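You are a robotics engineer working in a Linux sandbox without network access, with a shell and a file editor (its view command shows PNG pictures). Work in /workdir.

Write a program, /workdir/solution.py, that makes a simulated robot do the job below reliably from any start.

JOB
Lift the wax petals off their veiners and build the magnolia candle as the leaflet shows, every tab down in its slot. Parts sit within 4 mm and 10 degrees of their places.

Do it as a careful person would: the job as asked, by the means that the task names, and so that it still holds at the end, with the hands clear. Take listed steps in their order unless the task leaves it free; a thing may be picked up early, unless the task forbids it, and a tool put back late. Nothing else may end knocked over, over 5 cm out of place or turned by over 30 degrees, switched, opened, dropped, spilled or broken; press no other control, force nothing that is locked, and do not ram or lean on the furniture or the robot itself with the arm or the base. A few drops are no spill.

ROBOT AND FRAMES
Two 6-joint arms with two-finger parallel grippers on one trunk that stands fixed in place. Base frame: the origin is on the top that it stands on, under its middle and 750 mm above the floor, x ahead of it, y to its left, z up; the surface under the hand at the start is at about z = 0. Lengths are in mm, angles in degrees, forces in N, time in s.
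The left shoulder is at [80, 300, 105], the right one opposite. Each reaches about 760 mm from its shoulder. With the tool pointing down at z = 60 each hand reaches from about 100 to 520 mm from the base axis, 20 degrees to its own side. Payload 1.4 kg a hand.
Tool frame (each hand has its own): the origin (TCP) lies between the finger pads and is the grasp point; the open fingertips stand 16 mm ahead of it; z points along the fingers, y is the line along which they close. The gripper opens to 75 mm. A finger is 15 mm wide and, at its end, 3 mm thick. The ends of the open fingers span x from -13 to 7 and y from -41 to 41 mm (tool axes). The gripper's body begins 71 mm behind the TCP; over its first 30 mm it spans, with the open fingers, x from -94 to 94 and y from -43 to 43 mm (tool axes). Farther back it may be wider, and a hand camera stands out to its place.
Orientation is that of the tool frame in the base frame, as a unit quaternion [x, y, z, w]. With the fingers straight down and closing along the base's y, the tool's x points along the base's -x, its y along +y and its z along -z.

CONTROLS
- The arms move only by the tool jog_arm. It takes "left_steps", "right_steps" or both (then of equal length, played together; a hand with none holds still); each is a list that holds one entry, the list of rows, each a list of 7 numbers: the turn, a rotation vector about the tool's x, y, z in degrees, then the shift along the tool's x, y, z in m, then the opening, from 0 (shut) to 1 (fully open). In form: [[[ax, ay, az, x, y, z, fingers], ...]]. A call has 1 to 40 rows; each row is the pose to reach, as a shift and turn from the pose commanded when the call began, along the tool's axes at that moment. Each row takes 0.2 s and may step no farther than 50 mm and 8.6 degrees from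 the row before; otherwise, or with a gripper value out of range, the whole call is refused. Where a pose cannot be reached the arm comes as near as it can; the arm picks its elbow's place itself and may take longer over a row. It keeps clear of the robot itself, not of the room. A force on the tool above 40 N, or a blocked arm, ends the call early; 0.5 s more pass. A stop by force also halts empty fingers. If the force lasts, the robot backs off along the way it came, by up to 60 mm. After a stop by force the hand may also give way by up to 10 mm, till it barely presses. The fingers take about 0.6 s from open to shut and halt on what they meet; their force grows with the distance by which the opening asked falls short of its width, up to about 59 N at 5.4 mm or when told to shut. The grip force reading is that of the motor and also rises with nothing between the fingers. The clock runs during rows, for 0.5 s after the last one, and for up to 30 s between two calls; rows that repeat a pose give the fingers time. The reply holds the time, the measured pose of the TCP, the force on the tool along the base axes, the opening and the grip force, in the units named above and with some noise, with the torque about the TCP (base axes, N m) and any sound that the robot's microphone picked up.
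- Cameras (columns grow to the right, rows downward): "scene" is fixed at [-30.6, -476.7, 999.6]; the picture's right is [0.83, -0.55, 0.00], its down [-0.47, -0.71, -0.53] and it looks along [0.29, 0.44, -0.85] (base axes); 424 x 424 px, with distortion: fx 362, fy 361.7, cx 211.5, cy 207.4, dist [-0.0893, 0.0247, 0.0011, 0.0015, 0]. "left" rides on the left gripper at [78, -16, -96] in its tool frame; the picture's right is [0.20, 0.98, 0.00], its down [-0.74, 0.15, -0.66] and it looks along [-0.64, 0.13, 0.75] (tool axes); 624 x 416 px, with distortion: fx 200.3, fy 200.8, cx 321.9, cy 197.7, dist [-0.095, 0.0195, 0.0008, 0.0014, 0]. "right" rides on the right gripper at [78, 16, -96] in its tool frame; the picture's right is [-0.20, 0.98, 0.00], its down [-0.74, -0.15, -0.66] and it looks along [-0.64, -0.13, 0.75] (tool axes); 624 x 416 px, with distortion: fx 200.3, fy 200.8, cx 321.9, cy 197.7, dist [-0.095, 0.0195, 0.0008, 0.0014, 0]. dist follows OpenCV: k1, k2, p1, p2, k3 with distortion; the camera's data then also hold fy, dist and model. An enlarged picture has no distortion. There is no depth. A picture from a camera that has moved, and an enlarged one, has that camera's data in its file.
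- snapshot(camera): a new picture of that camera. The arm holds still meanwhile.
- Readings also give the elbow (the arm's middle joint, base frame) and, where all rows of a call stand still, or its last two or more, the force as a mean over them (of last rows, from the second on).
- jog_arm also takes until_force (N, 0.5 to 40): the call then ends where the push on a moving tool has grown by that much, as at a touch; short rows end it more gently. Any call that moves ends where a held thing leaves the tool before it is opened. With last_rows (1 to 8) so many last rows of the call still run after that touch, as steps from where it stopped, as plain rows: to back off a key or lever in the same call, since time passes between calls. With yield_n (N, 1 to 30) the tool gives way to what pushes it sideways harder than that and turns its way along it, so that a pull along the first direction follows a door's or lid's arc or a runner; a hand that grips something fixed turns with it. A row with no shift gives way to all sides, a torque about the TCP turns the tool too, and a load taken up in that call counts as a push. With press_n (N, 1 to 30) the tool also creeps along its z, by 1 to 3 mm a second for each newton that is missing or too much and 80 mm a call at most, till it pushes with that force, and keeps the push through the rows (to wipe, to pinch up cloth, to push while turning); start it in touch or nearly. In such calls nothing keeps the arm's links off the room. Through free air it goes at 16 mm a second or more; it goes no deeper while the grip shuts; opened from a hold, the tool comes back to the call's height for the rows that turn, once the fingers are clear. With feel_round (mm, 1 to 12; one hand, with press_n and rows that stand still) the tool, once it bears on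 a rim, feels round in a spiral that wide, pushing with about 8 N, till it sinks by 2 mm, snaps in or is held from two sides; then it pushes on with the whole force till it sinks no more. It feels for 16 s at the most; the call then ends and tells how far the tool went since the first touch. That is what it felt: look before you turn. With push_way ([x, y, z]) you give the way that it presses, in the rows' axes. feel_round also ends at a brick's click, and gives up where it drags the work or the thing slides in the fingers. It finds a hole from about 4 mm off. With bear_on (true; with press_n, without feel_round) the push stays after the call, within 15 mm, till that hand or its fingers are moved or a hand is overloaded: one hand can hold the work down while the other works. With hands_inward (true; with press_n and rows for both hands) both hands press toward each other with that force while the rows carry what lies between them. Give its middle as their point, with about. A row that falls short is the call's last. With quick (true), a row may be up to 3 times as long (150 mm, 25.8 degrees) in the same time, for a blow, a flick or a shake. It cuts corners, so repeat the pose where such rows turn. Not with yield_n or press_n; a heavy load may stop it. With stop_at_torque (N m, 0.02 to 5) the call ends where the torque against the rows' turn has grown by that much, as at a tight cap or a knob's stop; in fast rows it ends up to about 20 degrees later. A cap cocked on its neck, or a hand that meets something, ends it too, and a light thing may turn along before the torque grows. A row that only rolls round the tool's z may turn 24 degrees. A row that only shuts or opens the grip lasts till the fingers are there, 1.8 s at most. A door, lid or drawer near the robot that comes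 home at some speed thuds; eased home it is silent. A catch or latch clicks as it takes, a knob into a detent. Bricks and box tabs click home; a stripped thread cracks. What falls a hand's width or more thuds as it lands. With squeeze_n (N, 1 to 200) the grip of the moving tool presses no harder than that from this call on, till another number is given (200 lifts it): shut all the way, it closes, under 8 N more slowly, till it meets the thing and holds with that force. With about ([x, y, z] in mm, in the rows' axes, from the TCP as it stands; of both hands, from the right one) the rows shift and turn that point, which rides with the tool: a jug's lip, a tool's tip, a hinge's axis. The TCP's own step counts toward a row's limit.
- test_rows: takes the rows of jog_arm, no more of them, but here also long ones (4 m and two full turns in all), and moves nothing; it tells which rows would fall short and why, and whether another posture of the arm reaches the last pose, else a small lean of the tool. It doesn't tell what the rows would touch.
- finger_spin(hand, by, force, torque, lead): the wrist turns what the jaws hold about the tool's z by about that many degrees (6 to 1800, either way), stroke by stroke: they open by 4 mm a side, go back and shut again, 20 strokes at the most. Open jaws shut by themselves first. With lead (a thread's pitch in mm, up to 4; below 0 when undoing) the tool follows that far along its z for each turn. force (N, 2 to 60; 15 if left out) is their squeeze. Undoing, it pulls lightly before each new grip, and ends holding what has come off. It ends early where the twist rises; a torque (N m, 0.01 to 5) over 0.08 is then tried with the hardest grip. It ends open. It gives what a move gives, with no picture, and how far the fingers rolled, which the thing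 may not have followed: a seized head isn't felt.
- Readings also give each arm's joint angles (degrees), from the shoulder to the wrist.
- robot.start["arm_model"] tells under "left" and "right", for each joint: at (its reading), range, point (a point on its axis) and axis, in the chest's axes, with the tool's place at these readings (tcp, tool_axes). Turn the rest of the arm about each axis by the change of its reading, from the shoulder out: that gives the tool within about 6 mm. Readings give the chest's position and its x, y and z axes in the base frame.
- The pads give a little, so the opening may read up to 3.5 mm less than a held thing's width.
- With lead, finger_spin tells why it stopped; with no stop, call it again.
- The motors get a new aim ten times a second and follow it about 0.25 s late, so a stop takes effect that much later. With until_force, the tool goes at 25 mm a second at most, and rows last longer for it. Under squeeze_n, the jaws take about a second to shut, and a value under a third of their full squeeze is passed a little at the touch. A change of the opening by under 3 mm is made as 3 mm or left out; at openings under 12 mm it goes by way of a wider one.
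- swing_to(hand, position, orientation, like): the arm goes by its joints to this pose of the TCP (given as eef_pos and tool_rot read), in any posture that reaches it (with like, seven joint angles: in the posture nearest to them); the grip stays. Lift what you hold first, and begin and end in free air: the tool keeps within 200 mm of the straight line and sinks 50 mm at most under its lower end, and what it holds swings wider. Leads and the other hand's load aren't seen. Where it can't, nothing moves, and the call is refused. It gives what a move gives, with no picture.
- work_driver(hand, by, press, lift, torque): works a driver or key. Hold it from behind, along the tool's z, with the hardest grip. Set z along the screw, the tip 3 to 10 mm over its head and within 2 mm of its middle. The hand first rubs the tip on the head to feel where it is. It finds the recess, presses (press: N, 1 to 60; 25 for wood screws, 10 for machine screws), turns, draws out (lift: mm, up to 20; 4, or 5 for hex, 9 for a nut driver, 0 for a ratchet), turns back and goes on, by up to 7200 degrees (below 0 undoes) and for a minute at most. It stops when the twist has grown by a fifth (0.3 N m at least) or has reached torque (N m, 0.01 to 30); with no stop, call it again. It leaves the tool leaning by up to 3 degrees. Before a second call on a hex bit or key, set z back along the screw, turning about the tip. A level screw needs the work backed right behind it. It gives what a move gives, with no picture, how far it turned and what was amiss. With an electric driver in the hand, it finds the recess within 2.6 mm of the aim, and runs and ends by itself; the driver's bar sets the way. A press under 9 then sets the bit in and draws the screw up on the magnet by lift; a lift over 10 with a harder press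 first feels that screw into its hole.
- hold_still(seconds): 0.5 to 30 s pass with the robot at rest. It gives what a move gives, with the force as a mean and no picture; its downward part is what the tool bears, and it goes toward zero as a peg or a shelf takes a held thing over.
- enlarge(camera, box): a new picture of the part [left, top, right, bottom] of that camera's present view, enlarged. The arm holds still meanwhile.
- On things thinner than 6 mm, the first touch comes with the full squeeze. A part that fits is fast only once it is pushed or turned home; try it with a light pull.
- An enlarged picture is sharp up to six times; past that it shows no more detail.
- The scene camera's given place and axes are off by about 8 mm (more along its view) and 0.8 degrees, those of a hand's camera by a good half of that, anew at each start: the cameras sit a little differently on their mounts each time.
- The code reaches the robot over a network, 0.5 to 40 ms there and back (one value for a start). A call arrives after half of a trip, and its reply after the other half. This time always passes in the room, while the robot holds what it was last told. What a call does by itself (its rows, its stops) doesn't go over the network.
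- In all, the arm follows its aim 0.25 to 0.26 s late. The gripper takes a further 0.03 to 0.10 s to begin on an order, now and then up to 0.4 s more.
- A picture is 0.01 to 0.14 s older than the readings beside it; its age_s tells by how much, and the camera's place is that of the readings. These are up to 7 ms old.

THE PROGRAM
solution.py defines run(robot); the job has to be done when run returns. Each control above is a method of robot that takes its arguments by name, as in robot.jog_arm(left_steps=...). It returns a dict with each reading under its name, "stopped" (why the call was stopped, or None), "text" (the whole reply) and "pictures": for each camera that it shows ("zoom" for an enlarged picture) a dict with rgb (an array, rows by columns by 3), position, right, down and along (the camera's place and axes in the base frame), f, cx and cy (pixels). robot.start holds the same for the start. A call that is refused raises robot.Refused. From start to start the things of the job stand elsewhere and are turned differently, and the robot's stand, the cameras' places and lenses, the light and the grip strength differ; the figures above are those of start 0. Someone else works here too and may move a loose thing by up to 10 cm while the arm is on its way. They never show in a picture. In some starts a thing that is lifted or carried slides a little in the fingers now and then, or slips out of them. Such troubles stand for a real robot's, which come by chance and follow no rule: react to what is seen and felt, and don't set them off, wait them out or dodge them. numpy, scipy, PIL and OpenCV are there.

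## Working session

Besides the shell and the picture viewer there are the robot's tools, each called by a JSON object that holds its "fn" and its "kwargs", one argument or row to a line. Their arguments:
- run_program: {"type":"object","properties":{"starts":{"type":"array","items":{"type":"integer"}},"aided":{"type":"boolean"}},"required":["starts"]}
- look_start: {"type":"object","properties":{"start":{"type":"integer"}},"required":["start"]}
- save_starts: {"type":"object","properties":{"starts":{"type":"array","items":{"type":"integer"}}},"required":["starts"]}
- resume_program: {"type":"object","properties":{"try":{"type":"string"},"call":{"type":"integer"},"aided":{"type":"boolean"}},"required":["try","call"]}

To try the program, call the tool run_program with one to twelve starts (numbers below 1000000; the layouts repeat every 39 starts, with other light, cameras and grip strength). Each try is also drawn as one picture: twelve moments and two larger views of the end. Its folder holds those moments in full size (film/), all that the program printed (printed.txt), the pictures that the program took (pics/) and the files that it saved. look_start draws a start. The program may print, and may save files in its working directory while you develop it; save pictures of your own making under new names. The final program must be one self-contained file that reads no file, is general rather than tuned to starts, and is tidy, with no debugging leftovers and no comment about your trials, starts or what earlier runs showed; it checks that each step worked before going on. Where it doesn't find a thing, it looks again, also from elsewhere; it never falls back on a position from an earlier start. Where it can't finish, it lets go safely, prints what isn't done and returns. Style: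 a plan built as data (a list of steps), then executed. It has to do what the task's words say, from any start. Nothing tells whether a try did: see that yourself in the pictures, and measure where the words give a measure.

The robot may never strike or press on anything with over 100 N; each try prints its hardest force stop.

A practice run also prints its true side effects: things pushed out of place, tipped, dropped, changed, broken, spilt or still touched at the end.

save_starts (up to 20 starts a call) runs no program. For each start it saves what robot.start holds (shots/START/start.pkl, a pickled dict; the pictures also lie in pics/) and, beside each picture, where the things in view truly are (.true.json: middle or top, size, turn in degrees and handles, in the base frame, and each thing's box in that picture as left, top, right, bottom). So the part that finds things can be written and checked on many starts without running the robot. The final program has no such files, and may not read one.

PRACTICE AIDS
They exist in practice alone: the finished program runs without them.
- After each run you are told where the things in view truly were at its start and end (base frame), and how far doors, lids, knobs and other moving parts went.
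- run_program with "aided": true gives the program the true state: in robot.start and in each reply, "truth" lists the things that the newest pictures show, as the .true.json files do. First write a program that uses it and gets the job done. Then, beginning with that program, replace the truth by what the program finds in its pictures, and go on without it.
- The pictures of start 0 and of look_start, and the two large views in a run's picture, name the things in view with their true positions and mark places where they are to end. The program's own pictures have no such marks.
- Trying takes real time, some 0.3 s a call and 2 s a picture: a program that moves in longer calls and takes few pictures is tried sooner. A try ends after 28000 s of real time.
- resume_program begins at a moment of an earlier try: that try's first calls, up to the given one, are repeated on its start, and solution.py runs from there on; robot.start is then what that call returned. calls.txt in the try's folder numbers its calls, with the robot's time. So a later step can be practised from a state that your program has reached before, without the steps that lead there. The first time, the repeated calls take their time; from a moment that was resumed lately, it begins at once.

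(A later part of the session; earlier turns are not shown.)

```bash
        self.grip = Estimate(inv(arm.tool()) @ best.pose, best.cov, best.score)

    def crowns(self, but=None):
        return [(part.kind.crown, self.flower.pose @ part.estimate.pose) for part in self.seated() if part is not but]

    def see_flower(self, also):
        """Measures the base by its own edges and by the parts in it, in a picture that also shows these points."""
        arm, flower = self.arm, self.flower
        rim = apply(flower.pose, rot("z", np.arange(0, 360, 45))[:, :, 0] * 50 + BASE_MIDDLE)
        picture = close_view(arm, np.r_[rim, also], 8)
        marks = [(part.kind.crown, part.estimate.pose) for part in self.seated() if sits_well(part)]
        others = [(part.kind.crown, flower.pose @ part.estimate.pose) for part in self.seated() if not sits_well(part)]
        others += [(self.held.kind.mesh, arm.tool() @ self.grip.pose)] if self.held else []
        fit = track(picture, BASE_BODY + marks, flower.loosened(0.4, 1, BASE_MIDDLE), cover_of(picture, others),
                    search_steps(3 * (flower.score == 0)))
        if fit.score < 0.25:
            raise Setback("the flower can't be made out")
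        self.flower = fit
        return picture

    def deliver(self, for_slots=True):
        """Takes the held part to the best place to which there is a free way: a slot, or the table."""
        arm, kind = self.arm, self.held.kind
        grasp = Grasp(inv(self.grip.pose), arm.width, self.grasp.opening, 8, 0, for_slots and self.grasp.for_slots)
        for slot, goal in self.planner.destinations(arm, grasp, self.taken(kind), self.missed):
            if self.reachable(arm, raised(goal @ grasp.pose, HOVER), arm.width, self.load()):
                self.missed.append(apply(goal, kind.middle))
                return self.set_down(goal, grasp) if slot is None else self.insert(slot, goal)
        raise Setback(f"there is nowhere to put the {kind.name} as it is held")

    def set_down(self, goal, grasp):
        arm, kind = self.arm, self.held.kind
        tool = raised(goal @ grasp.pose, max(1.0, above_table(goal @ grasp.pose, grasp)))
        self.travel(arm.solve(raised(goal @ grasp.pose, HOVER)), self.load())
        arm.move(TOOL, tool, pace=6)
        arm.settle(TOOL, tool, [3, 3, 3, 3, 3, 0.8], tries=3)
        self.let_go(grasp.opening, guess(goal, 8, 4, kind.middle), None)
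        if angle_between(tool[:3, 2], -UP) > 55:
            arm.move(TOOL, tool @ pose(at=[0, 0, -25]), pace=4)
        self.rise(pace=7)

    def let_go(self, opening, estimate, slot):
        part, self.held = self.held, None
        part.estimate, part.slot = estimate, slot
        self.parts.append(part)
        self.arm.set_fingers(opening)

    def rise(self, pace):
        arm = self.arm
        arm.follow(self.obstacles(arm).lifted(arm.q, HOVER, self.load() if self.held else None), pace)

    def foot(self):
        """The end of the held part's tab, in the tool frame."""
        return self.grip.pose @ pose(at=self.held.kind.foot)

    def over_mouth(self, height, outward=0.0):
        return self.flower.pose @ self.target @ pose(at=self.held.kind.foot + [outward, 0, SLOT_DEPTH + height])

    def height(self):
        """Of the tab's end over the slot's mouth."""
        return (inv(self.over_mouth(0)) @ self.arm.tool() @ self.foot())[2, 3]

    def look(self, mesh):
        self.see_held(self.see_flower(apply(self.arm.tool(), self.load())), mesh, 2, self.crowns())

    def insert(self, slot, seat):
        """Lines the tab up over the slot by sight, enters it, pushes it to the bottom and lets go."""
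        arm, part = self.arm, self.held
        self.flower, self.target = guess(self.base, 1, 2.5, BASE_MIDDLE), inv(self.base) @ seat
        q = arm.solve(raised(seat @ inv(self.grip.pose), HOVER))
        self.travel(([q] + self.obstacles(arm).lifted(q, 40 * bool(self.seated()), self.load()))[-1], self.load())
        for height in (16, 4)[not self.seated():]:
            self.look(part.kind.mesh)
            arm.move(self.foot(), self.over_mouth(height))
        if not any(self.enter(outward) for outward in (0, 0.8, -0.8)):
            raise Setback(f"the {part.kind.name} didn't enter its slot")
        self.push_home()
        self.let_go(arm.width + 6, Estimate(inv(self.flower.pose) @ arm.tool() @ self.grip.pose, self.grip.cov), slot)
        self.rise(pace=7)
        if self.check_seated([part]):
            self.review([part])

    def enter(self, outward):
        """Lines the tab up and lowers it by the shoulder alone, which keeps it on course; says whether it went in."""
        arm, kind, tolerance = self.arm, self.held.kind, np.array([1.5, 1.5, 2, 0.45, 0.45, 1.2])
        for attempt in range(5):
            self.look(kind.mesh)
            rate = arm.rates(self.foot())[3:, 1]
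            start = pose(at=rate * np.clip(self.height(), 2.5, 5) / rate[2]) @ self.over_mouth(0, outward)
            if (abs(arm.miss(self.foot(), start)) <= tolerance * (1.3 + 0.2 * attempt)).all():
                break
            arm.settle(self.foot(), start, tolerance)
        arm.follow([arm.q - np.eye(6)[1] * (self.height() + 4) / rate[2]], pace=3, rest=1)
        self.look(kind.crown)
        if -2.8 < self.height() < -0.6:
            arm.move(self.foot(), self.over_mouth(-6), pace=3)
            self.look(kind.crown)
        if self.height() > -2.8:
            arm.move(self.foot(), self.over_mouth(4, outward), pace=4)
            return False
        return True

    def push_home(self):
        kind = self.held.kind
        for beyond, left in ((1, 1), (1.5, 1.2), (2.5, 1.8), (3.5, 2.5)):
            self.arm.move(self.foot(), self.over_mouth(-SLOT_DEPTH - beyond), pace=3)
            self.look(kind.crown)
            if self.height() < left - SLOT_DEPTH:
                return
        raise Setback(f"the {kind.name} won't go down in its slot")

    def check_seated(self, parts):
        """Measures how these parts stand on the base; returns those that aren't seen to sit well."""
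        picture = self.see_flower(np.concatenate([apply(self.flower.pose @ part.estimate.pose, part.kind.mesh.vertices)
                                                  for part in parts]))
        for part in parts:
            kind, cover = part.kind, cover_of(picture, self.crowns(part))
            priors = [guess(self.flower.pose @ standing(kind, part.slot), 1.5, 0.7, kind.foot),
                      guess(self.flower.pose @ part.estimate.pose, 5, 2.5, kind.foot)]
            near, far = (track(picture, [(kind.crown, TOOL)], prior, cover, search_steps(3)) for prior in priors)
            fit = far if far.score > max(near.score + 0.12, 0.45) else near
            part.estimate = Estimate(inv(self.flower.pose) @ fit.pose, fit.cov, fit.score)
            if sits_well(part):
                part.estimate.pose = standing(kind, part.slot)
        return [part for part in parts if not sits_well(part)]

    def review(self, parts):
        """Looks at seated parts from several sides until each is seen to sit well; forgets those that are gone."""
        best = {part: Estimate(part.estimate.pose, part.estimate.cov) for part in parts}
        for aside in ((-60, 0), (0, 90), (0, -90)):
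            self.view(apply(self.base, BASE_MIDDLE), (200, 250, 300), aside)
            self.flower = guess(self.base, 1, 2.5, BASE_MIDDLE)
            parts = self.check_seated(parts)
            best = {part: max(best[part], part.estimate, key=lambda fit: fit.score) for part in parts}
            if not parts:
                return
        for part in parts:
            part.estimate = best[part]
            if part.estimate.score < 0.3:
                self.parts.remove(part)

    def seat(self, kind, count):
        """Moves parts of this kind until that many of them sit well in their slots."""
        for _ in range(8):
            if not self.held and len(self.seated(kind)) >= count and all(map(sits_well, self.seated(kind))):
                return
            if not self.held:
                self.fetch(kind)
            self.deliver()
        raise Setback(f"the {kind.name} is still not seated")

    def check_layers(self, *kinds):
        """Looks the flower over, and seats anew what has come out of place."""
        if not self.held:
            self.review(self.seated())
        for kind in sorted(kinds, key=lambda kind: not (self.held and self.held.kind is kind)):
            self.seat(kind, len(SLOTS[kind]))

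    def back_off(self):
        """After a setback: gives up a hold that has failed, and takes the hand up into free air."""
        arm = self.arm
        if self.held:
            arm.set_fingers(0)
            self.held = None if self.slipped() else self.held
        if not self.held and arm.opening == 0:
            arm.set_fingers(self.grasp.opening)
        self.rise(pace=10)

    def clear_hands(self):
        if self.held:
            self.deliver(for_slots=False)
        self.park()


# ---------------------------------------------------------------- the plan

@dataclass
class Step:
    name: str
    action: object
    arguments: tuple = ()
    tries: int = 3


def seating_steps(kind):
    total = len(SLOTS[kind])
    return [Step(f"seat {kind.name} {count} of {total}", Builder.seat, (kind, count), tries=12)
            for count in range(1, total + 1)]


PLAN = [
    Step("fold the arms out of the way", Builder.fold_arms),
    Step("find the flower base", Builder.locate_base),
    Step("calibrate the nearer arm", Builder.calibrate_arm, (0,)),
    Step("calibrate the farther arm", Builder.calibrate_arm, (1,)),
    Step("survey the farther arm's side", Builder.survey, (1,)),
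    Step("survey the nearer arm's side", Builder.survey, (0,)),
    *seating_steps(WHITE),
    Step("check the white petals", Builder.check_layers, (WHITE,), tries=8),
    *seating_steps(HEART),
    *seating_steps(PINK),
    Step("check the whole flower", Builder.check_layers, (WHITE, HEART, PINK), tries=8),
    Step("take the hands clear", Builder.clear_hands),
]


def carry_out(builder, step):
    """Tries a step until it works; says whether it did."""
    for attempt in range(step.tries):
        try:
            if attempt:
                builder.back_off()
            step.action(builder, *step.arguments)
            return True
        except Setback as setback:
            print(f"{step.name}: {setback}")
    return False


def run(robot):
    builder = Builder(robot)
    for done, step in enumerate(PLAN):
        if not carry_out(builder, step):
            carry_out(builder, Step("back off", Builder.back_off))
            carry_out(builder, PLAN[-1])
            print("Not done: " + "; ".join(step.name for step in PLAN[done:-1]))
            return
    print("The magnolia candle is built.")
E
python3 - <<'E'
import re
s=open('/workdir/exp/harness.py').read()
s=s.replace('LIMIT=800','LIMIT=1100\nRESUME=None')
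s=s.replace('''after=lambda s,r,p:(s.arm.name,p.kind.name,p in s.parts''','''after=lambda s,r,p,**k:(s.arm.name,p.kind.name,p in s.parts''')
s=s.replace('''_wrap(Builder,"measure",after=lambda s,r,p,*a:(r,p.estimate.score''','''_wrap(Builder,"measure",after=lambda s,r,p,*a:(p.estimate.score''')
s=s.replace('''def _fl(s,r,*a): _S.flower=r[0];return (r[0].score,to_twist(inv(s.base)@r[0].pose)*np.r_[[57.3]*3,1,1,1])''','''def _fl(s,r,*a): _S.flower=s.flower;return (s.flower.score,to_twist(inv(s.base)@s.flower.pose)*np.r_[[57.3]*3,1,1,1])''')
s=s.replace('''def _ins(s,slot,seat): _S.slot=slot;return (slot,)''','''def _ins(s,slot,seat): _S.slot=slot;return (slot,s.held.kind.name,s.arm.name,_g(inv(s.grip.pose)))
_wrap(Builder,"enter",after=lambda s,r,o:(r,o))
_wrap(Builder,"review",before=lambda s,ps:(len(ps),))''')
s=s.replace('''def _fe(s,k): _S.slot=None;return''','''def _fe(s,k): _S.slot=None;_save(s);return''')
s=re.sub(r'_wrap\(Builder,"check_seated".*\n','''_sw=seating_error
def seating_error(k,s,T):
    e=_sw(k,s,T)
    if e[1]>1e-6: _S.err[k,s]=np.array(e)
    return e
_S.err={}
_wrap(Builder,"check_seated",after=lambda s,r,ps:[x for p in ps for x in(p.kind.name[:5],p.slot,p.estimate.score,_S.err.get((p.kind,p.slot)),"BAD" if p in r else "ok",_truth(p.kind,s.placed(p)) if len(ps)==1 else "|")])
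''',s)
s=s.replace('''after=lambda s,r,f,g,*a,**k:(r,s.miss(f,g)))''','''after=lambda s,r,f,g,*a,**k:(s.miss(f,g),))''')
s=s.replace('''MOCK=__name__=="lib"''','''import io,copy,zlib,base64
_IDS={id(k):("kind",i) for i,k in enumerate(SLOTS)};_IDS.update({id(g):("grasp",i,j) for i,k in enumerate(SLOTS) for j,g in enumerate(GRASPS[k])})
def _plain(x):
    if id(x) in _IDS: return ("ID",_IDS[id(x)])
    if isinstance(x,Arm): return ("ARM",x.name)
    if isinstance(x,(Part,Estimate)): return ("OBJ",type(x).__name__,{k:_plain(v) for k,v in vars(x).items()})
    if isinstance(x,(list,tuple)): return ("SEQ",type(x).__name__,[_plain(v) for v in x])
    return ("RAW",x)
def _save(b):
    st=dict(call=_S.calls,step=_S.step,arms=[{k:v for k,v in vars(a).items() if k not in("robot","lens")} for a in b.arms],lens=[dict(a.lens,rgb=None) for a in b.arms],seen=b.room.seen,parking=[b.parking[a] for a in b.arms],rest={k:_plain(getattr(b,k)) for k in("arm","base","parts","blanks","searches","inspections","failures","grasp")})
    with open("states.pkl","ab") as f: pickle.dump((_S.calls,zlib.compress(pickle.dumps(st))),f)
def _load(robot,blob):
    st=pickle.loads(zlib.decompress(base64.b64decode(blob)));b=Builder.__new__(Builder);b.arms=[]
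    for d,l in zip(st["arms"],st["lens"]):
        a=Arm.__new__(Arm);vars(a).update(d);a.robot=robot;a.lens=dict(l,rgb=np.zeros((416,624,3),np.uint8));b.arms.append(a)
    def real(x):
        if x[0]=="ID": k=list(SLOTS)[x[1][1]];return k if x[1][0]=="kind" else GRASPS[k][min(x[1][2],len(GRASPS[k])-1)]
        if x[0]=="ARM": return next(a for a in b.arms if a.name==x[1])
        if x[0]=="OBJ": c=globals()[x[1]];o=c.__new__(c);vars(o).update({k:real(v) for k,v in x[2].items()});return o
        if x[0]=="SEQ": return getattr(builtins,x[1])(real(v) for v in x[2])
        return x[1]
    ini=Arm.__init__;arms=b.arms;Arm.__init__=lambda s,*a:None;Builder.__init__(b,robot);Arm.__init__=ini;b.arms=arms
    vars(b).update({k:real(v) for k,v in st["rest"].items()});b.room.seen=st["seen"];b.parking=dict(zip(b.arms,st["parking"]));_S.calls=st["call"]
    return b,st["step"]
_co=carry_out
def carry_out(b,step):
    _S.step=step.name;return _co(b,step)
def _resumed(robot):
    global Builder
    b,name=_load(robot,RESUME);del PLAN[:[s.name for s in PLAN].index(name)];b.arm.read(robot.hold_still(seconds=.5));_S.b=b;hook(b);cls=Builder
    class Builder(cls):
        def __new__(c,*a): return b
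    _run(robot)
def hook(b): pass''')
s=s.replace('try: _run(_Robot(robot))','try: (_resumed if RESUME else _run)(_Robot(robot))')
open('/workdir/exp/harness.py','w').write(s)
m=open('/workdir/exp/mock.py').read()
m=m.replace("resting(k,rot('z',r.uniform(0,360))@rot('y',k.rest_tilt),spot(lo,hi))","resting(k,rot('z',r.uniform(0,360))@rot('y',k.rest_tilts['o' in trouble and r.random()<.4]),spot(lo,hi))")
m=m.replace("p[1]=S;return","p[1]=s.base@standing(k,i);return")
m=m.replace("        p[1]=resting(k,rot('z',heading(T))@rot('y',k.rest_tilt),m)","        t=np.degrees(np.arctan2(-T[2,0],T[2,2]));yaw=np.degrees(np.arctan2(-T[0,1],T[1,1]));over=not(-35<t<125)\n        if k is HEART: over=T[2,2]<.95;yaw=np.degrees(np.arctan2(T[1,2],T[0,2]))\n        print('       tilt %.0f'%t);p[1]=resting(k,rot('z',yaw)@rot('y',k.rest_tilts[int(over)]),m)")
open('/workdir/exp/mock.py','w').write(m)
E
cat > resume.sh <<'E'
#!/bin/bash
# resume.sh RUN call [hookfile]: dev build that goes on from the state saved at that call
cd /workdir; ./build.sh dev
python3 - "$@" <<'P'
import sys,pickle,base64
f=open('/workdir/runs/%s/states.pkl'%sys.argv[1],'rb');S={}
try:
    while 1: c,b=pickle.load(f);S[c]=b
except EOFError: pass
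print(list(S));c=max(k for k in S if k<=int(sys.argv[2]));print('resume at call',c)
open('/workdir/solution.py','a').write('\nRESUME=%r\n'%base64.b64encode(S[c]).decode()+(open(sys.argv[3]).read() if len(sys.argv)>3 else ''))
P
E
chmod +x resume.sh; ./build.sh dev; rm -f /tmp/mock/*; python3 exp/mock.py o 1 2>&1 | tail -80
```

```text
  mock: took white petal 55.3 off 0.4 tip 3.7
  mock: seated white petal 0 [-0.67  0.48 -0.97]
  mock: took white petal 55.3 off -0.3 tip 4.3
  mock: seated white petal 3 [ 0.54 -0.3  -1.34]
  mock: took white petal 55.3 off 0.3 tip 5.0
  mock: seated white petal 4 [-0.46  0.33 -1.98]
  mock: took white petal 9.0 off 0.0 tip 1.8
  mock: released white petal from 1.1
       tilt 40
  mock: took white petal 55.3 off -1.2 tip 4.3
  mock: seated white petal 1 [-1.15 -1.36 -2.19]
  mock: took white petal 2.8 off -0.5 tip 13.2
  mock: released white petal from 1.5
       tilt 97
  mock: took white petal 55.3 off 0.3 tip 5.7
  mock: released white petal from 1.2
       tilt 39
  mock: took white petal 55.3 off -0.2 tip 4.0
  mock: seated white petal 2 [ 0.27 -0.07 -2.54]
  mock: took heart 20.9 off 0.4 tip 4.3
  mock: released heart from 1.9
       tilt 90
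  mock: took heart 21.0 off 0.4 tip 3.2
  mock: released heart from 0.2
       tilt 0
  mock: took heart 20.9 off 0.1 tip 21.2
  mock: seated heart 0 [-0.2   0.38 -1.28]
  mock: took pink petal 38.9 off 0.8 tip 1.4
  mock: seated pink petal 0 [ 1.13  0.51 -0.32]
  mock: took pink petal 38.9 off -0.2 tip 1.4
  mock: seated pink petal 2 [-0.35  0.07 -1.19]
  mock: took pink petal 38.9 off -0.1 tip 1.3
  mock: seated pink petal 4 [ 0.18  0.37 -1.56]
  mock: took pink petal 9.4 off 0.1 tip 0.9
  mock: released pink petal from 1.2
       tilt 60
  mock: took pink petal 38.9 off 0.0 tip 1.4
  mock: seated pink petal 1 [-0.46  0.85 -1.16]
  mock: took pink petal 9.4 off 0.2 tip 9.3
  mock: released pink petal from -0.1
       tilt -131
  mock: took pink petal 2.5 off -0.1 tip 8.4
  mock: released pink petal from 1.6
       tilt 102
  mock: took pink petal 38.9 off -0.6 tip 1.4
  mock: seated pink petal 3 [ 0.13  0.63 -1.09]
The magnolia candle is built.
1 sim 773 calls 540 pics 211 cpu 64 [335. 245.]
```

{"fn": "run_program", "kwargs": {
  "starts": [0,8,1,2,4,6],
  "aided": true
}}

```text
start 0: the program ran to its end; ended at 435 s after 275 calls; force stops 0; side effects: none; picture: runs/018_start0/film.png
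truly, at the start (base frame, mm): large white petal middle [193.0, 114.0, 2.0], turned 24.0 degrees; large white petal middle [171.0, 290.0, 5.0], turned 96.0 degrees; large white petal middle [296.0, 485.0, 2.0], turned -126.0 degrees; large white petal middle [479.0, 293.0, 2.0], turned 84.0 degrees; large white petal middle [463.0, 111.0, 2.0], turned 150.0 degrees; small pink petal middle [456.0, -45.0, 2.0], turned -165.0 degrees; small pink petal middle [242.0, 24.0, 2.0], turned 12.0 degrees; small pink petal middle [253.0, -343.0, 2.0], turned 84.0 degrees; small pink petal middle [338.0, -51.0, 2.0], turned 81.0 degrees; small pink petal middle [153.0, -120.0, 2.0], turned 80.0 degrees; yellow candle heart middle [501.0, -409.0, 26.0], turned 30.0 degrees; peg block middle [395.0, -325.0, 8.0], turned -90.0 degrees; large casting veiner middle [399.0, 330.0, 19.0], turned 0.0 degrees; large casting veiner middle [399.0, 245.0, 19.0], turned 0.0 degrees; small casting veiner middle [392.0, -240.0, 22.0], turned 0.0 degrees; small casting veiner middle [267.0, -295.0, 22.0], turned 0.0 degrees
truly, at the end (base frame, mm): large white petal middle [273.0, 45.0, 39.0], turned -180.0 degrees; large white petal middle [171.0, 290.0, 5.0], turned 96.0 degrees; large white petal middle [385.0, 81.0, 39.0], turned 36.0 degrees; large white petal middle [316.0, -13.0, 39.0], turned -108.0 degrees; large white petal middle [317.0, 104.0, 39.0], turned 108.0 degrees; small pink petal middle [456.0, -45.0, 2.0], turned -165.0 degrees; small pink petal middle [242.0, 24.0, 2.0], turned 12.0 degrees; small pink petal middle [253.0, -343.0, 2.0], turned 84.0 degrees; small pink petal middle [338.0, -51.0, 2.0], turned 81.0 degrees; small pink petal middle [153.0, -120.0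, 2.0], turned 80.0 degrees; yellow candle heart middle [501.0, -409.0, 26.0], turned 30.0 degrees; large casting veiner middle [214.0, 299.0, 19.0], turned -12.0 degrees; large casting veiner middle [274.0, 215.0, 19.0], turned 0.0 degrees; large casting veiner middle [274.0, 385.0, 19.0], turned 0.0 degrees; large casting veiner middle [399.0, 245.0, 19.0], turned 0.0 degrees; large casting veiner middle [399.0, 330.0, 19.0], turned 0.0 degrees
seat white petal 5 of 5: the left arm stopped short: None
                           ~~~~~~~~~~^^^^^^^^^^^^^^^^^^
  File "solution.py", line 1550, in doubt
    return sum(0.3 + (other_arm is arm) * (0.5 + 1.2 * (angle_between(grasp.pose[:3, 0], other.pose[:3, 0]) < 30))
               for spot, other_arm, other in self.failures if norm(spot - place) < 25)
  File "solution.py", line 1550, in <genexpr>
    return sum(0.3 + (other_arm is arm) * (0.5 + 1.2 * (angle_between(grasp.pose[:3, 0], other.pose[:3, 0]) < 30))
                                                                      ^^^^^^^^^^
AttributeError: 'NoneType' object has no attribute 'pose'

start 8: the program ran to its end; ended at 424 s after 262 calls; force stops 0; side effects: none; picture: runs/018_start8/film.png
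truly, at the start (base frame, mm): large white petal middle [460.0, -46.0, 2.0], turned -4.0 degrees; large white petal middle [284.0, 100.0, 27.0], turned 0.0 degrees; large white petal middle [148.0, 3.0, 2.0], turned -128.0 degrees; large white petal middle [466.0, 47.0, 9.0], turned -178.0 degrees; large white petal middle [405.0, 167.0, 6.0], turned 59.0 degrees; small pink petal middle [170.0, -188.0, 2.0], turned -173.0 degrees; small pink petal middle [477.0, -255.0, 2.0], turned 20.0 degrees; small pink petal middle [280.0, -576.0, 2.0], turned 153.0 degrees; small pink petal middle [186.0, -504.0, 2.0], turned 83.0 degrees; small pink petal middle [334.0, -248.0, 2.0], turned 63.0 degrees; yellow candle heart middle [125.0, -478.0, 26.0], turned -159.0 degrees; small casting veiner middle [392.0, -355.0, 22.0], turned 0.0 degrees; small casting veiner middle [267.0, -325.0, 22.0], turned 0.0 degrees; large casting veiner middle [439.0, 152.0, 19.0], turned -29.0 degrees; small casting veiner middle [392.0, -440.0, 22.0], turned 0.0 degrees; flower base middle [335.0, -155.0, 18.0], turned -90.0 degrees
truly, at the end (base frame, mm): large white petal middle [385.0, -191.0, 39.0], turned -36.0 degrees; large white petal middle [385.0, -119.0, 39.0], turned 36.0 degrees; large white petal middle [316.0, -97.0, 39.0], turned 108.0 degrees; large white petal middle [316.0, -214.0, 39.0], turned -108.0 degrees; large white petal middle [406.0, 167.0, 6.0], turned 61.0 degrees; small pink petal middle [170.0, -188.0, 2.0], turned -173.0 degrees; small pink petal middle [477.0, -255.0, 2.0], turned 20.0 degrees; small pink petal middle [280.0, -576.0, 2.0], turned 153.0 degrees; small pink petal middle [186.0, -504.0, 2.0], turned 83.0 degrees; small pink petal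 middle [334.0, -248.0, 2.0], turned 63.0 degrees; yellow candle heart middle [125.0, -478.0, 26.0], turned -159.0 degrees; large casting veiner middle [440.0, 152.0, 19.0], turned -29.0 degrees; large casting veiner middle [399.0, 45.0, 19.0], turned 0.0 degrees; large casting veiner middle [274.0, 100.0, 19.0], turned 0.0 degrees; large casting veiner middle [274.0, 185.0, 19.0], turned 0.0 degrees; large casting veiner middle [274.0, 15.0, 19.0], turned 0.0 degrees
seat white petal 5 of 5: something is in the left hand's way
                           ~~~~~~~~~~^^^^^^^^^^^^^^^^^^
  File "solution.py", line 1550, in doubt
    return sum(0.3 + (other_arm is arm) * (0.5 + 1.2 * (angle_between(grasp.pose[:3, 0], other.pose[:3, 0]) < 30))
               for spot, other_arm, other in self.failures if norm(spot - place) < 25)
  File "solution.py", line 1550, in <genexpr>
    return sum(0.3 + (other_arm is arm) * (0.5 + 1.2 * (angle_between(grasp.pose[:3, 0], other.pose[:3, 0]) < 30))
                                                                      ^^^^^^^^^^
AttributeError: 'NoneType' object has no attribute 'pose'

start 1: the program ran to its end; ended at 1032 s after 672 calls; force stops 0; side effects: none; picture: runs/018_start1/film.png
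truly, at the start (base frame, mm): large white petal middle [168.0, 114.0, 2.0], turned 175.0 degrees; large white petal middle [139.0, 198.0, 2.0], turned 155.0 degrees; large white petal middle [168.0, 401.0, 2.0], turned 38.0 degrees; large white petal middle [480.0, 334.0, 2.0], turned 89.0 degrees; large white petal middle [452.0, 145.0, 2.0], turned 121.0 degrees; small pink petal middle [223.0, -61.0, 2.0], turned -167.0 degrees; small pink petal middle [231.0, 15.0, 2.0], turned -96.0 degrees; small pink petal middle [131.0, -182.0, 2.0], turned -81.0 degrees; small pink petal middle [409.0, -66.0, 2.0], turned 20.0 degrees; small pink petal middle [463.0, -398.0, 2.0], turned -65.0 degrees; yellow candle heart middle [253.0, -378.0, 26.0], turned -134.0 degrees; large casting veiner middle [399.0, 330.0, 19.0], turned 0.0 degrees; large casting veiner middle [399.0, 245.0, 19.0], turned 0.0 degrees; peg block middle [395.0, -325.0, 8.0], turned -90.0 degrees; small casting veiner middle [392.0, -240.0, 22.0], turned 0.0 degrees; large casting veiner middle [274.0, 300.0, 19.0], turned 0.0 degrees
truly, at the end (base frame, mm): large white petal middle [385.0, 81.0, 39.0], turned 36.0 degrees; large white petal middle [273.0, 44.0, 39.0], turned 180.0 degrees; large white petal middle [316.0, -14.0, 39.0], turned -108.0 degrees; large white petal middle [385.0, 9.0, 39.0], turned -36.0 degrees; large white petal middle [316.0, 103.0, 39.0], turned 108.0 degrees; small pink petal middle [288.0, 12.0, 46.0], turned -141.0 degrees; small pink petal middle [346.0, 11.0, 52.0], turned -72.0 degrees; small pink petal middle [119.0, -91.0, 2.0], turned -81.0 degrees; small pink petal middle [409.0, -66.0, 2.0], turned 20.0 degrees; small pink petal middle [463.0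, -398.0, 2.0], turned -65.0 degrees; yellow candle heart middle [335.0, 45.0, 50.0], turned 45.0 degrees; small casting veiner middle [267.0, -210.0, 22.0], turned 0.0 degrees; small casting veiner middle [267.0, -125.0, 22.0], turned 0.0 degrees; small casting veiner middle [267.0, -295.0, 22.0], turned 0.0 degrees; large casting veiner middle [274.0, 385.0, 19.0], turned 0.0 degrees; small casting veiner middle [392.0, -155.0, 22.0], turned 0.0 degrees
seat white petal 4 of 5: the white petal didn't enter its slot
seat pink petal 2 of 5: the right arm stopped short: None
seat pink petal 3 of 5: the pink petal can't be made out between the fingers
seat pink petal 3 of 5: the pink petal can't be made out between the fingers
seat pink petal 3 of 5: the pink petal can't be made out between the fingers
seat pink petal 3 of 5: the pink petal can't be made out between the fingers
seat pink petal 3 of 5: the pink petal can't be made out between the fingers
seat pink petal 3 of 5: the pink petal isn't where it was
                           ~~~~~~~~~~^^^^^^^^^^^^^^^^^^
  File "solution.py", line 1550, in doubt
    return sum(0.3 + (other_arm is arm) * (0.5 + 1.2 * (angle_between(grasp.pose[:3, 0], other.pose[:3, 0]) < 30))
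               for spot, other_arm, other in self.failures if norm(spot - place) < 25)
  File "solution.py", line 1550, in <genexpr>
    return sum(0.3 + (other_arm is arm) * (0.5 + 1.2 * (angle_between(grasp.pose[:3, 0], other.pose[:3, 0]) < 30))
                                                                      ^^^^^^^^^^
AttributeError: 'NoneType' object has no attribute 'pose'

start 2: the program ran to its end; ended at 310 s after 200 calls; force stops 0; side effects: none; picture: runs/018_start2/film.png
truly, at the start (base frame, mm): large white petal middle [171.0, 236.0, 2.0], turned 47.0 degrees; large white petal middle [176.0, 409.0, 2.0], turned 159.0 degrees; large white petal middle [142.0, 554.0, 2.0], turned 16.0 degrees; large white petal middle [489.0, 429.0, 2.0], turned -18.0 degrees; large white petal middle [476.0, 219.0, 2.0], turned -92.0 degrees; small pink petal middle [235.0, -284.0, 2.0], turned 81.0 degrees; small pink petal middle [267.0, 252.0, 2.0], turned 172.0 degrees; small pink petal middle [173.0, -37.0, 2.0], turned 158.0 degrees; small pink petal middle [464.0, 59.0, 2.0], turned 157.0 degrees; small pink petal middle [359.0, -277.0, 2.0], turned 73.0 degrees; yellow candle heart middle [371.0, 54.0, 26.0], turned 14.0 degrees; large casting veiner middle [399.0, 345.0, 19.0], turned 0.0 degrees; peg block middle [395.0, -225.0, 8.0], turned -90.0 degrees; large casting veiner middle [274.0, 315.0, 19.0], turned 0.0 degrees; large casting veiner middle [399.0, 430.0, 19.0], turned 0.0 degrees; large casting veiner middle [274.0, 400.0, 19.0], turned 0.0 degrees
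truly, at the end (base frame, mm): large white petal middle [178.0, 238.0, 2.0], turned 44.0 degrees; large white petal middle [316.0, 86.0, 39.0], turned -108.0 degrees; large white petal middle [385.0, 181.0, 39.0], turned 36.0 degrees; large white petal middle [489.0, 429.0, 2.0], turned -18.0 degrees; large white petal middle [476.0, 219.0, 2.0], turned -92.0 degrees; small pink petal middle [235.0, -284.0, 2.0], turned 81.0 degrees; small pink petal middle [267.0, 252.0, 2.0], turned 172.0 degrees; small pink petal middle [173.0, -37.0, 2.0], turned 158.0 degrees; small pink petal middle [464.0, 59.0, 2.0], turned 157.0 degrees; small pink petal middle [359.0, -277.0, 2.0], turned 73.0 degrees; yellow candle heart middle [371.0, 54.0, 26.0], turned 14.0 degrees; large casting veiner middle [274.0, 315.0, 19.0], turned 0.0 degrees; large casting veiner middle [274.0, 400.0, 19.0], turned 0.0 degrees; large casting veiner middle [274.0, 485.0, 19.0], turned 0.0 degrees; large casting veiner middle [399.0, 345.0, 19.0], turned 0.0 degrees; large casting veiner middle [399.0, 430.0, 19.0], turned 0.0 degrees
seat white petal 3 of 5: the left arm stopped short: stopped in row 9 (left hand): the held thing left the tool; the commanded pose is now the measured one
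                           ~~~~~~~~~~^^^^^^^^^^^^^^^^^^
  File "solution.py", line 1550, in doubt
    return sum(0.3 + (other_arm is arm) * (0.5 + 1.2 * (angle_between(grasp.pose[:3, 0], other.pose[:3, 0]) < 30))
               for spot, other_arm, other in self.failures if norm(spot - place) < 25)
  File "solution.py", line 1550, in <genexpr>
    return sum(0.3 + (other_arm is arm) * (0.5 + 1.2 * (angle_between(grasp.pose[:3, 0], other.pose[:3, 0]) < 30))
                                                                      ^^^^^^^^^^
AttributeError: 'NoneType' object has no attribute 'pose'

start 4: the program ran to its end; ended at 461 s after 290 calls; force stops 0; side effects: none; picture: runs/018_start4/film.png
truly, at the start (base frame, mm): large white petal middle [413.0, 190.0, 2.0], turned 49.0 degrees; large white petal middle [400.0, 470.0, 2.0], turned -29.0 degrees; large white petal middle [188.0, 489.0, 7.0], turned -104.0 degrees; large white petal middle [418.0, 293.0, 2.0], turned -134.0 degrees; large white petal middle [327.0, 366.0, 27.0], turned -4.0 degrees; small pink petal middle [443.0, -229.0, 2.0], turned -119.0 degrees; small pink petal middle [401.0, -17.0, 2.0], turned 86.0 degrees; small pink petal middle [392.0, -350.0, 2.0], turned 175.0 degrees; small pink petal middle [433.0, -134.0, 2.0], turned 40.0 degrees; small pink petal middle [100.0, 32.0, 2.0], turned 84.0 degrees; yellow candle heart middle [103.0, -157.0, 26.0], turned -82.0 degrees; large casting veiner middle [349.0, 295.0, 19.0], turned 0.0 degrees; peg block middle [345.0, -275.0, 8.0], turned -90.0 degrees; large casting veiner middle [317.0, 366.0, 19.0], turned -4.0 degrees; small casting veiner middle [342.0, -190.0, 22.0], turned 0.0 degrees; large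 casting veiner middle [224.0, 265.0, 19.0], turned 0.0 degrees
truly, at the end (base frame, mm): large white petal middle [335.0, 131.0, 39.0], turned 36.0 degrees; large white petal middle [266.0, 37.0, 39.0], turned -108.0 degrees; large white petal middle [188.0, 489.0, 7.0], turned -104.0 degrees; large white petal middle [223.0, 95.0, 39.0], turned 180.0 degrees; large white petal middle [335.0, 59.0, 39.0], turned -36.0 degrees; small pink petal middle [443.0, -229.0, 2.0], turned -119.0 degrees; small pink petal middle [401.0, -17.0, 2.0], turned 86.0 degrees; small pink petal middle [392.0, -350.0, 2.0], turned 175.0 degrees; small pink petal middle [433.0, -134.0, 2.0], turned 40.0 degrees; small pink petal middle [100.0, 32.0, 2.0], turned 84.0 degrees; yellow candle heart middle [103.0, -157.0, 26.0], turned -82.0 degrees; large casting veiner middle [150.0, 455.0, 19.0], turned 21.0 degrees; small casting veiner middle [217.0, -245.0, 22.0], turned 0.0 degrees; peg block middle [345.0, -275.0, 8.0], turned -90.0 degrees; large casting veiner middle [224.0, 350.0, 19.0], turned 0.0 degrees; small casting veiner middle [217.0, -160.0, 22.0], turned 0.0 degrees
seat white petal 5 of 5: no white petal can be taken
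seat white petal 5 of 5: no white petal can be taken
seat white petal 5 of 5: no white petal can be taken
seat white petal 5 of 5: no white petal can be taken
seat white petal 5 of 5: no white petal can be taken
seat white petal 5 of 5: no white petal can be taken
seat white petal 5 of 5: no white petal can be taken
seat white petal 5 of 5: no white petal can be taken
seat white petal 5 of 5: no white petal can be taken
seat white petal 5 of 5: no white petal can be taken
seat white petal 5 of 5: no white petal can be taken
seat white petal 5 of 5: no white petal can be taken
Not done: seat white petal 5 of 5; check the white petals; seat heart 1 of 1; seat pink petal 1 of 5; seat pink petal 2 of 5; seat pink petal 3 of 5; seat pink petal 4 of 5; seat pink petal 5 of 5; check the whole flower

start 6: the program ran to its end; ended at 650 s after 425 calls; force stops 0; side effects: none; picture: runs/018_start6/film.png
truly, at the start (base frame, mm): large white petal middle [171.0, 188.0, 2.0], turned 53.0 degrees; large white petal middle [456.0, 35.0, 2.0], turned 97.0 degrees; large white petal middle [238.0, 385.0, 27.0], turned 16.0 degrees; large white petal middle [440.0, 177.0, 2.0], turned 101.0 degrees; large white petal middle [304.0, 480.0, 2.0], turned 147.0 degrees; small pink petal middle [435.0, -76.0, 2.0], turned -110.0 degrees; small pink petal middle [559.0, -354.0, 2.0], turned -131.0 degrees; small pink petal middle [499.0, -228.0, 2.0], turned -103.0 degrees; small pink petal middle [197.0, 32.0, 2.0], turned -116.0 degrees; small pink petal middle [146.0, -54.0, 2.0], turned -135.0 degrees; yellow candle heart middle [470.0, -267.0, 26.0], turned -179.0 degrees; large casting veiner middle [399.0, 330.0, 19.0], turned 0.0 degrees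; large casting veiner middle [399.0, 245.0, 19.0], turned 0.0 degrees; peg block middle [395.0, -325.0, 8.0], turned -90.0 degrees; small casting veiner middle [392.0, -240.0, 22.0], turned 0.0 degrees; large casting veiner middle [274.0, 300.0, 19.0], turned 0.0 degrees
truly, at the end (base frame, mm): large white petal middle [273.0, 45.0, 39.0], turned 180.0 degrees; large white petal middle [385.0, 9.0, 39.0], turned -36.0 degrees; large white petal middle [316.0, -13.0, 39.0], turned -108.0 degrees; large white petal middle [316.0, 103.0, 39.0], turned 108.0 degrees; large white petal middle [385.0, 81.0, 39.0], turned 36.0 degrees; small pink petal middle [435.0, -76.0, 2.0], turned -110.0 degrees; small pink petal middle [559.0, -354.0, 2.0], turned -131.0 degrees; small pink petal middle [468.0, -142.0, 2.0], turned -105.0 degrees; small pink petal middle [488.0, -242.0, 2.0], turned -151.0 degrees; small pink petal middle [146.0, -54.0, 2.0], turned -135.0 degrees; yellow candle heart middle [335.0, 45.0, 50.0], turned -115.0 degrees; small casting veiner middle [392.0, -155.0, 22.0], turned 0.0 degrees; small casting veiner middle [392.0, -240.0, 22.0], turned 0.0 degrees; small casting veiner middle [267.0, -125.0, 22.0], turned 0.0 degrees; flower base middle [335.0, 45.0, 18.0], turned -90.0 degrees; small casting veiner middle [267.0, -210.0, 22.0], turned 0.0 degrees
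seat white petal 4 of 5: the left arm stopped short: stopped in row 14 (left hand): the held thing left the tool; the commanded pose is now the measured one
seat pink petal 1 of 5: the pink petal isn't where it was
                           ~~~~~~~~~~^^^^^^^^^^^^^^^^^^
  File "solution.py", line 1550, in doubt
    return sum(0.3 + (other_arm is arm) * (0.5 + 1.2 * (angle_between(grasp.pose[:3, 0], other.pose[:3, 0]) < 30))
               for spot, other_arm, other in self.failures if norm(spot - place) < 25)
  File "solution.py", line 1550, in <genexpr>
    return sum(0.3 + (other_arm is arm) * (0.5 + 1.2 * (angle_between(grasp.pose[:3, 0], other.pose[:3, 0]) < 30))
                                                                      ^^^^^^^^^^
AttributeError: 'NoneType' object has no attribute 'pose'
```

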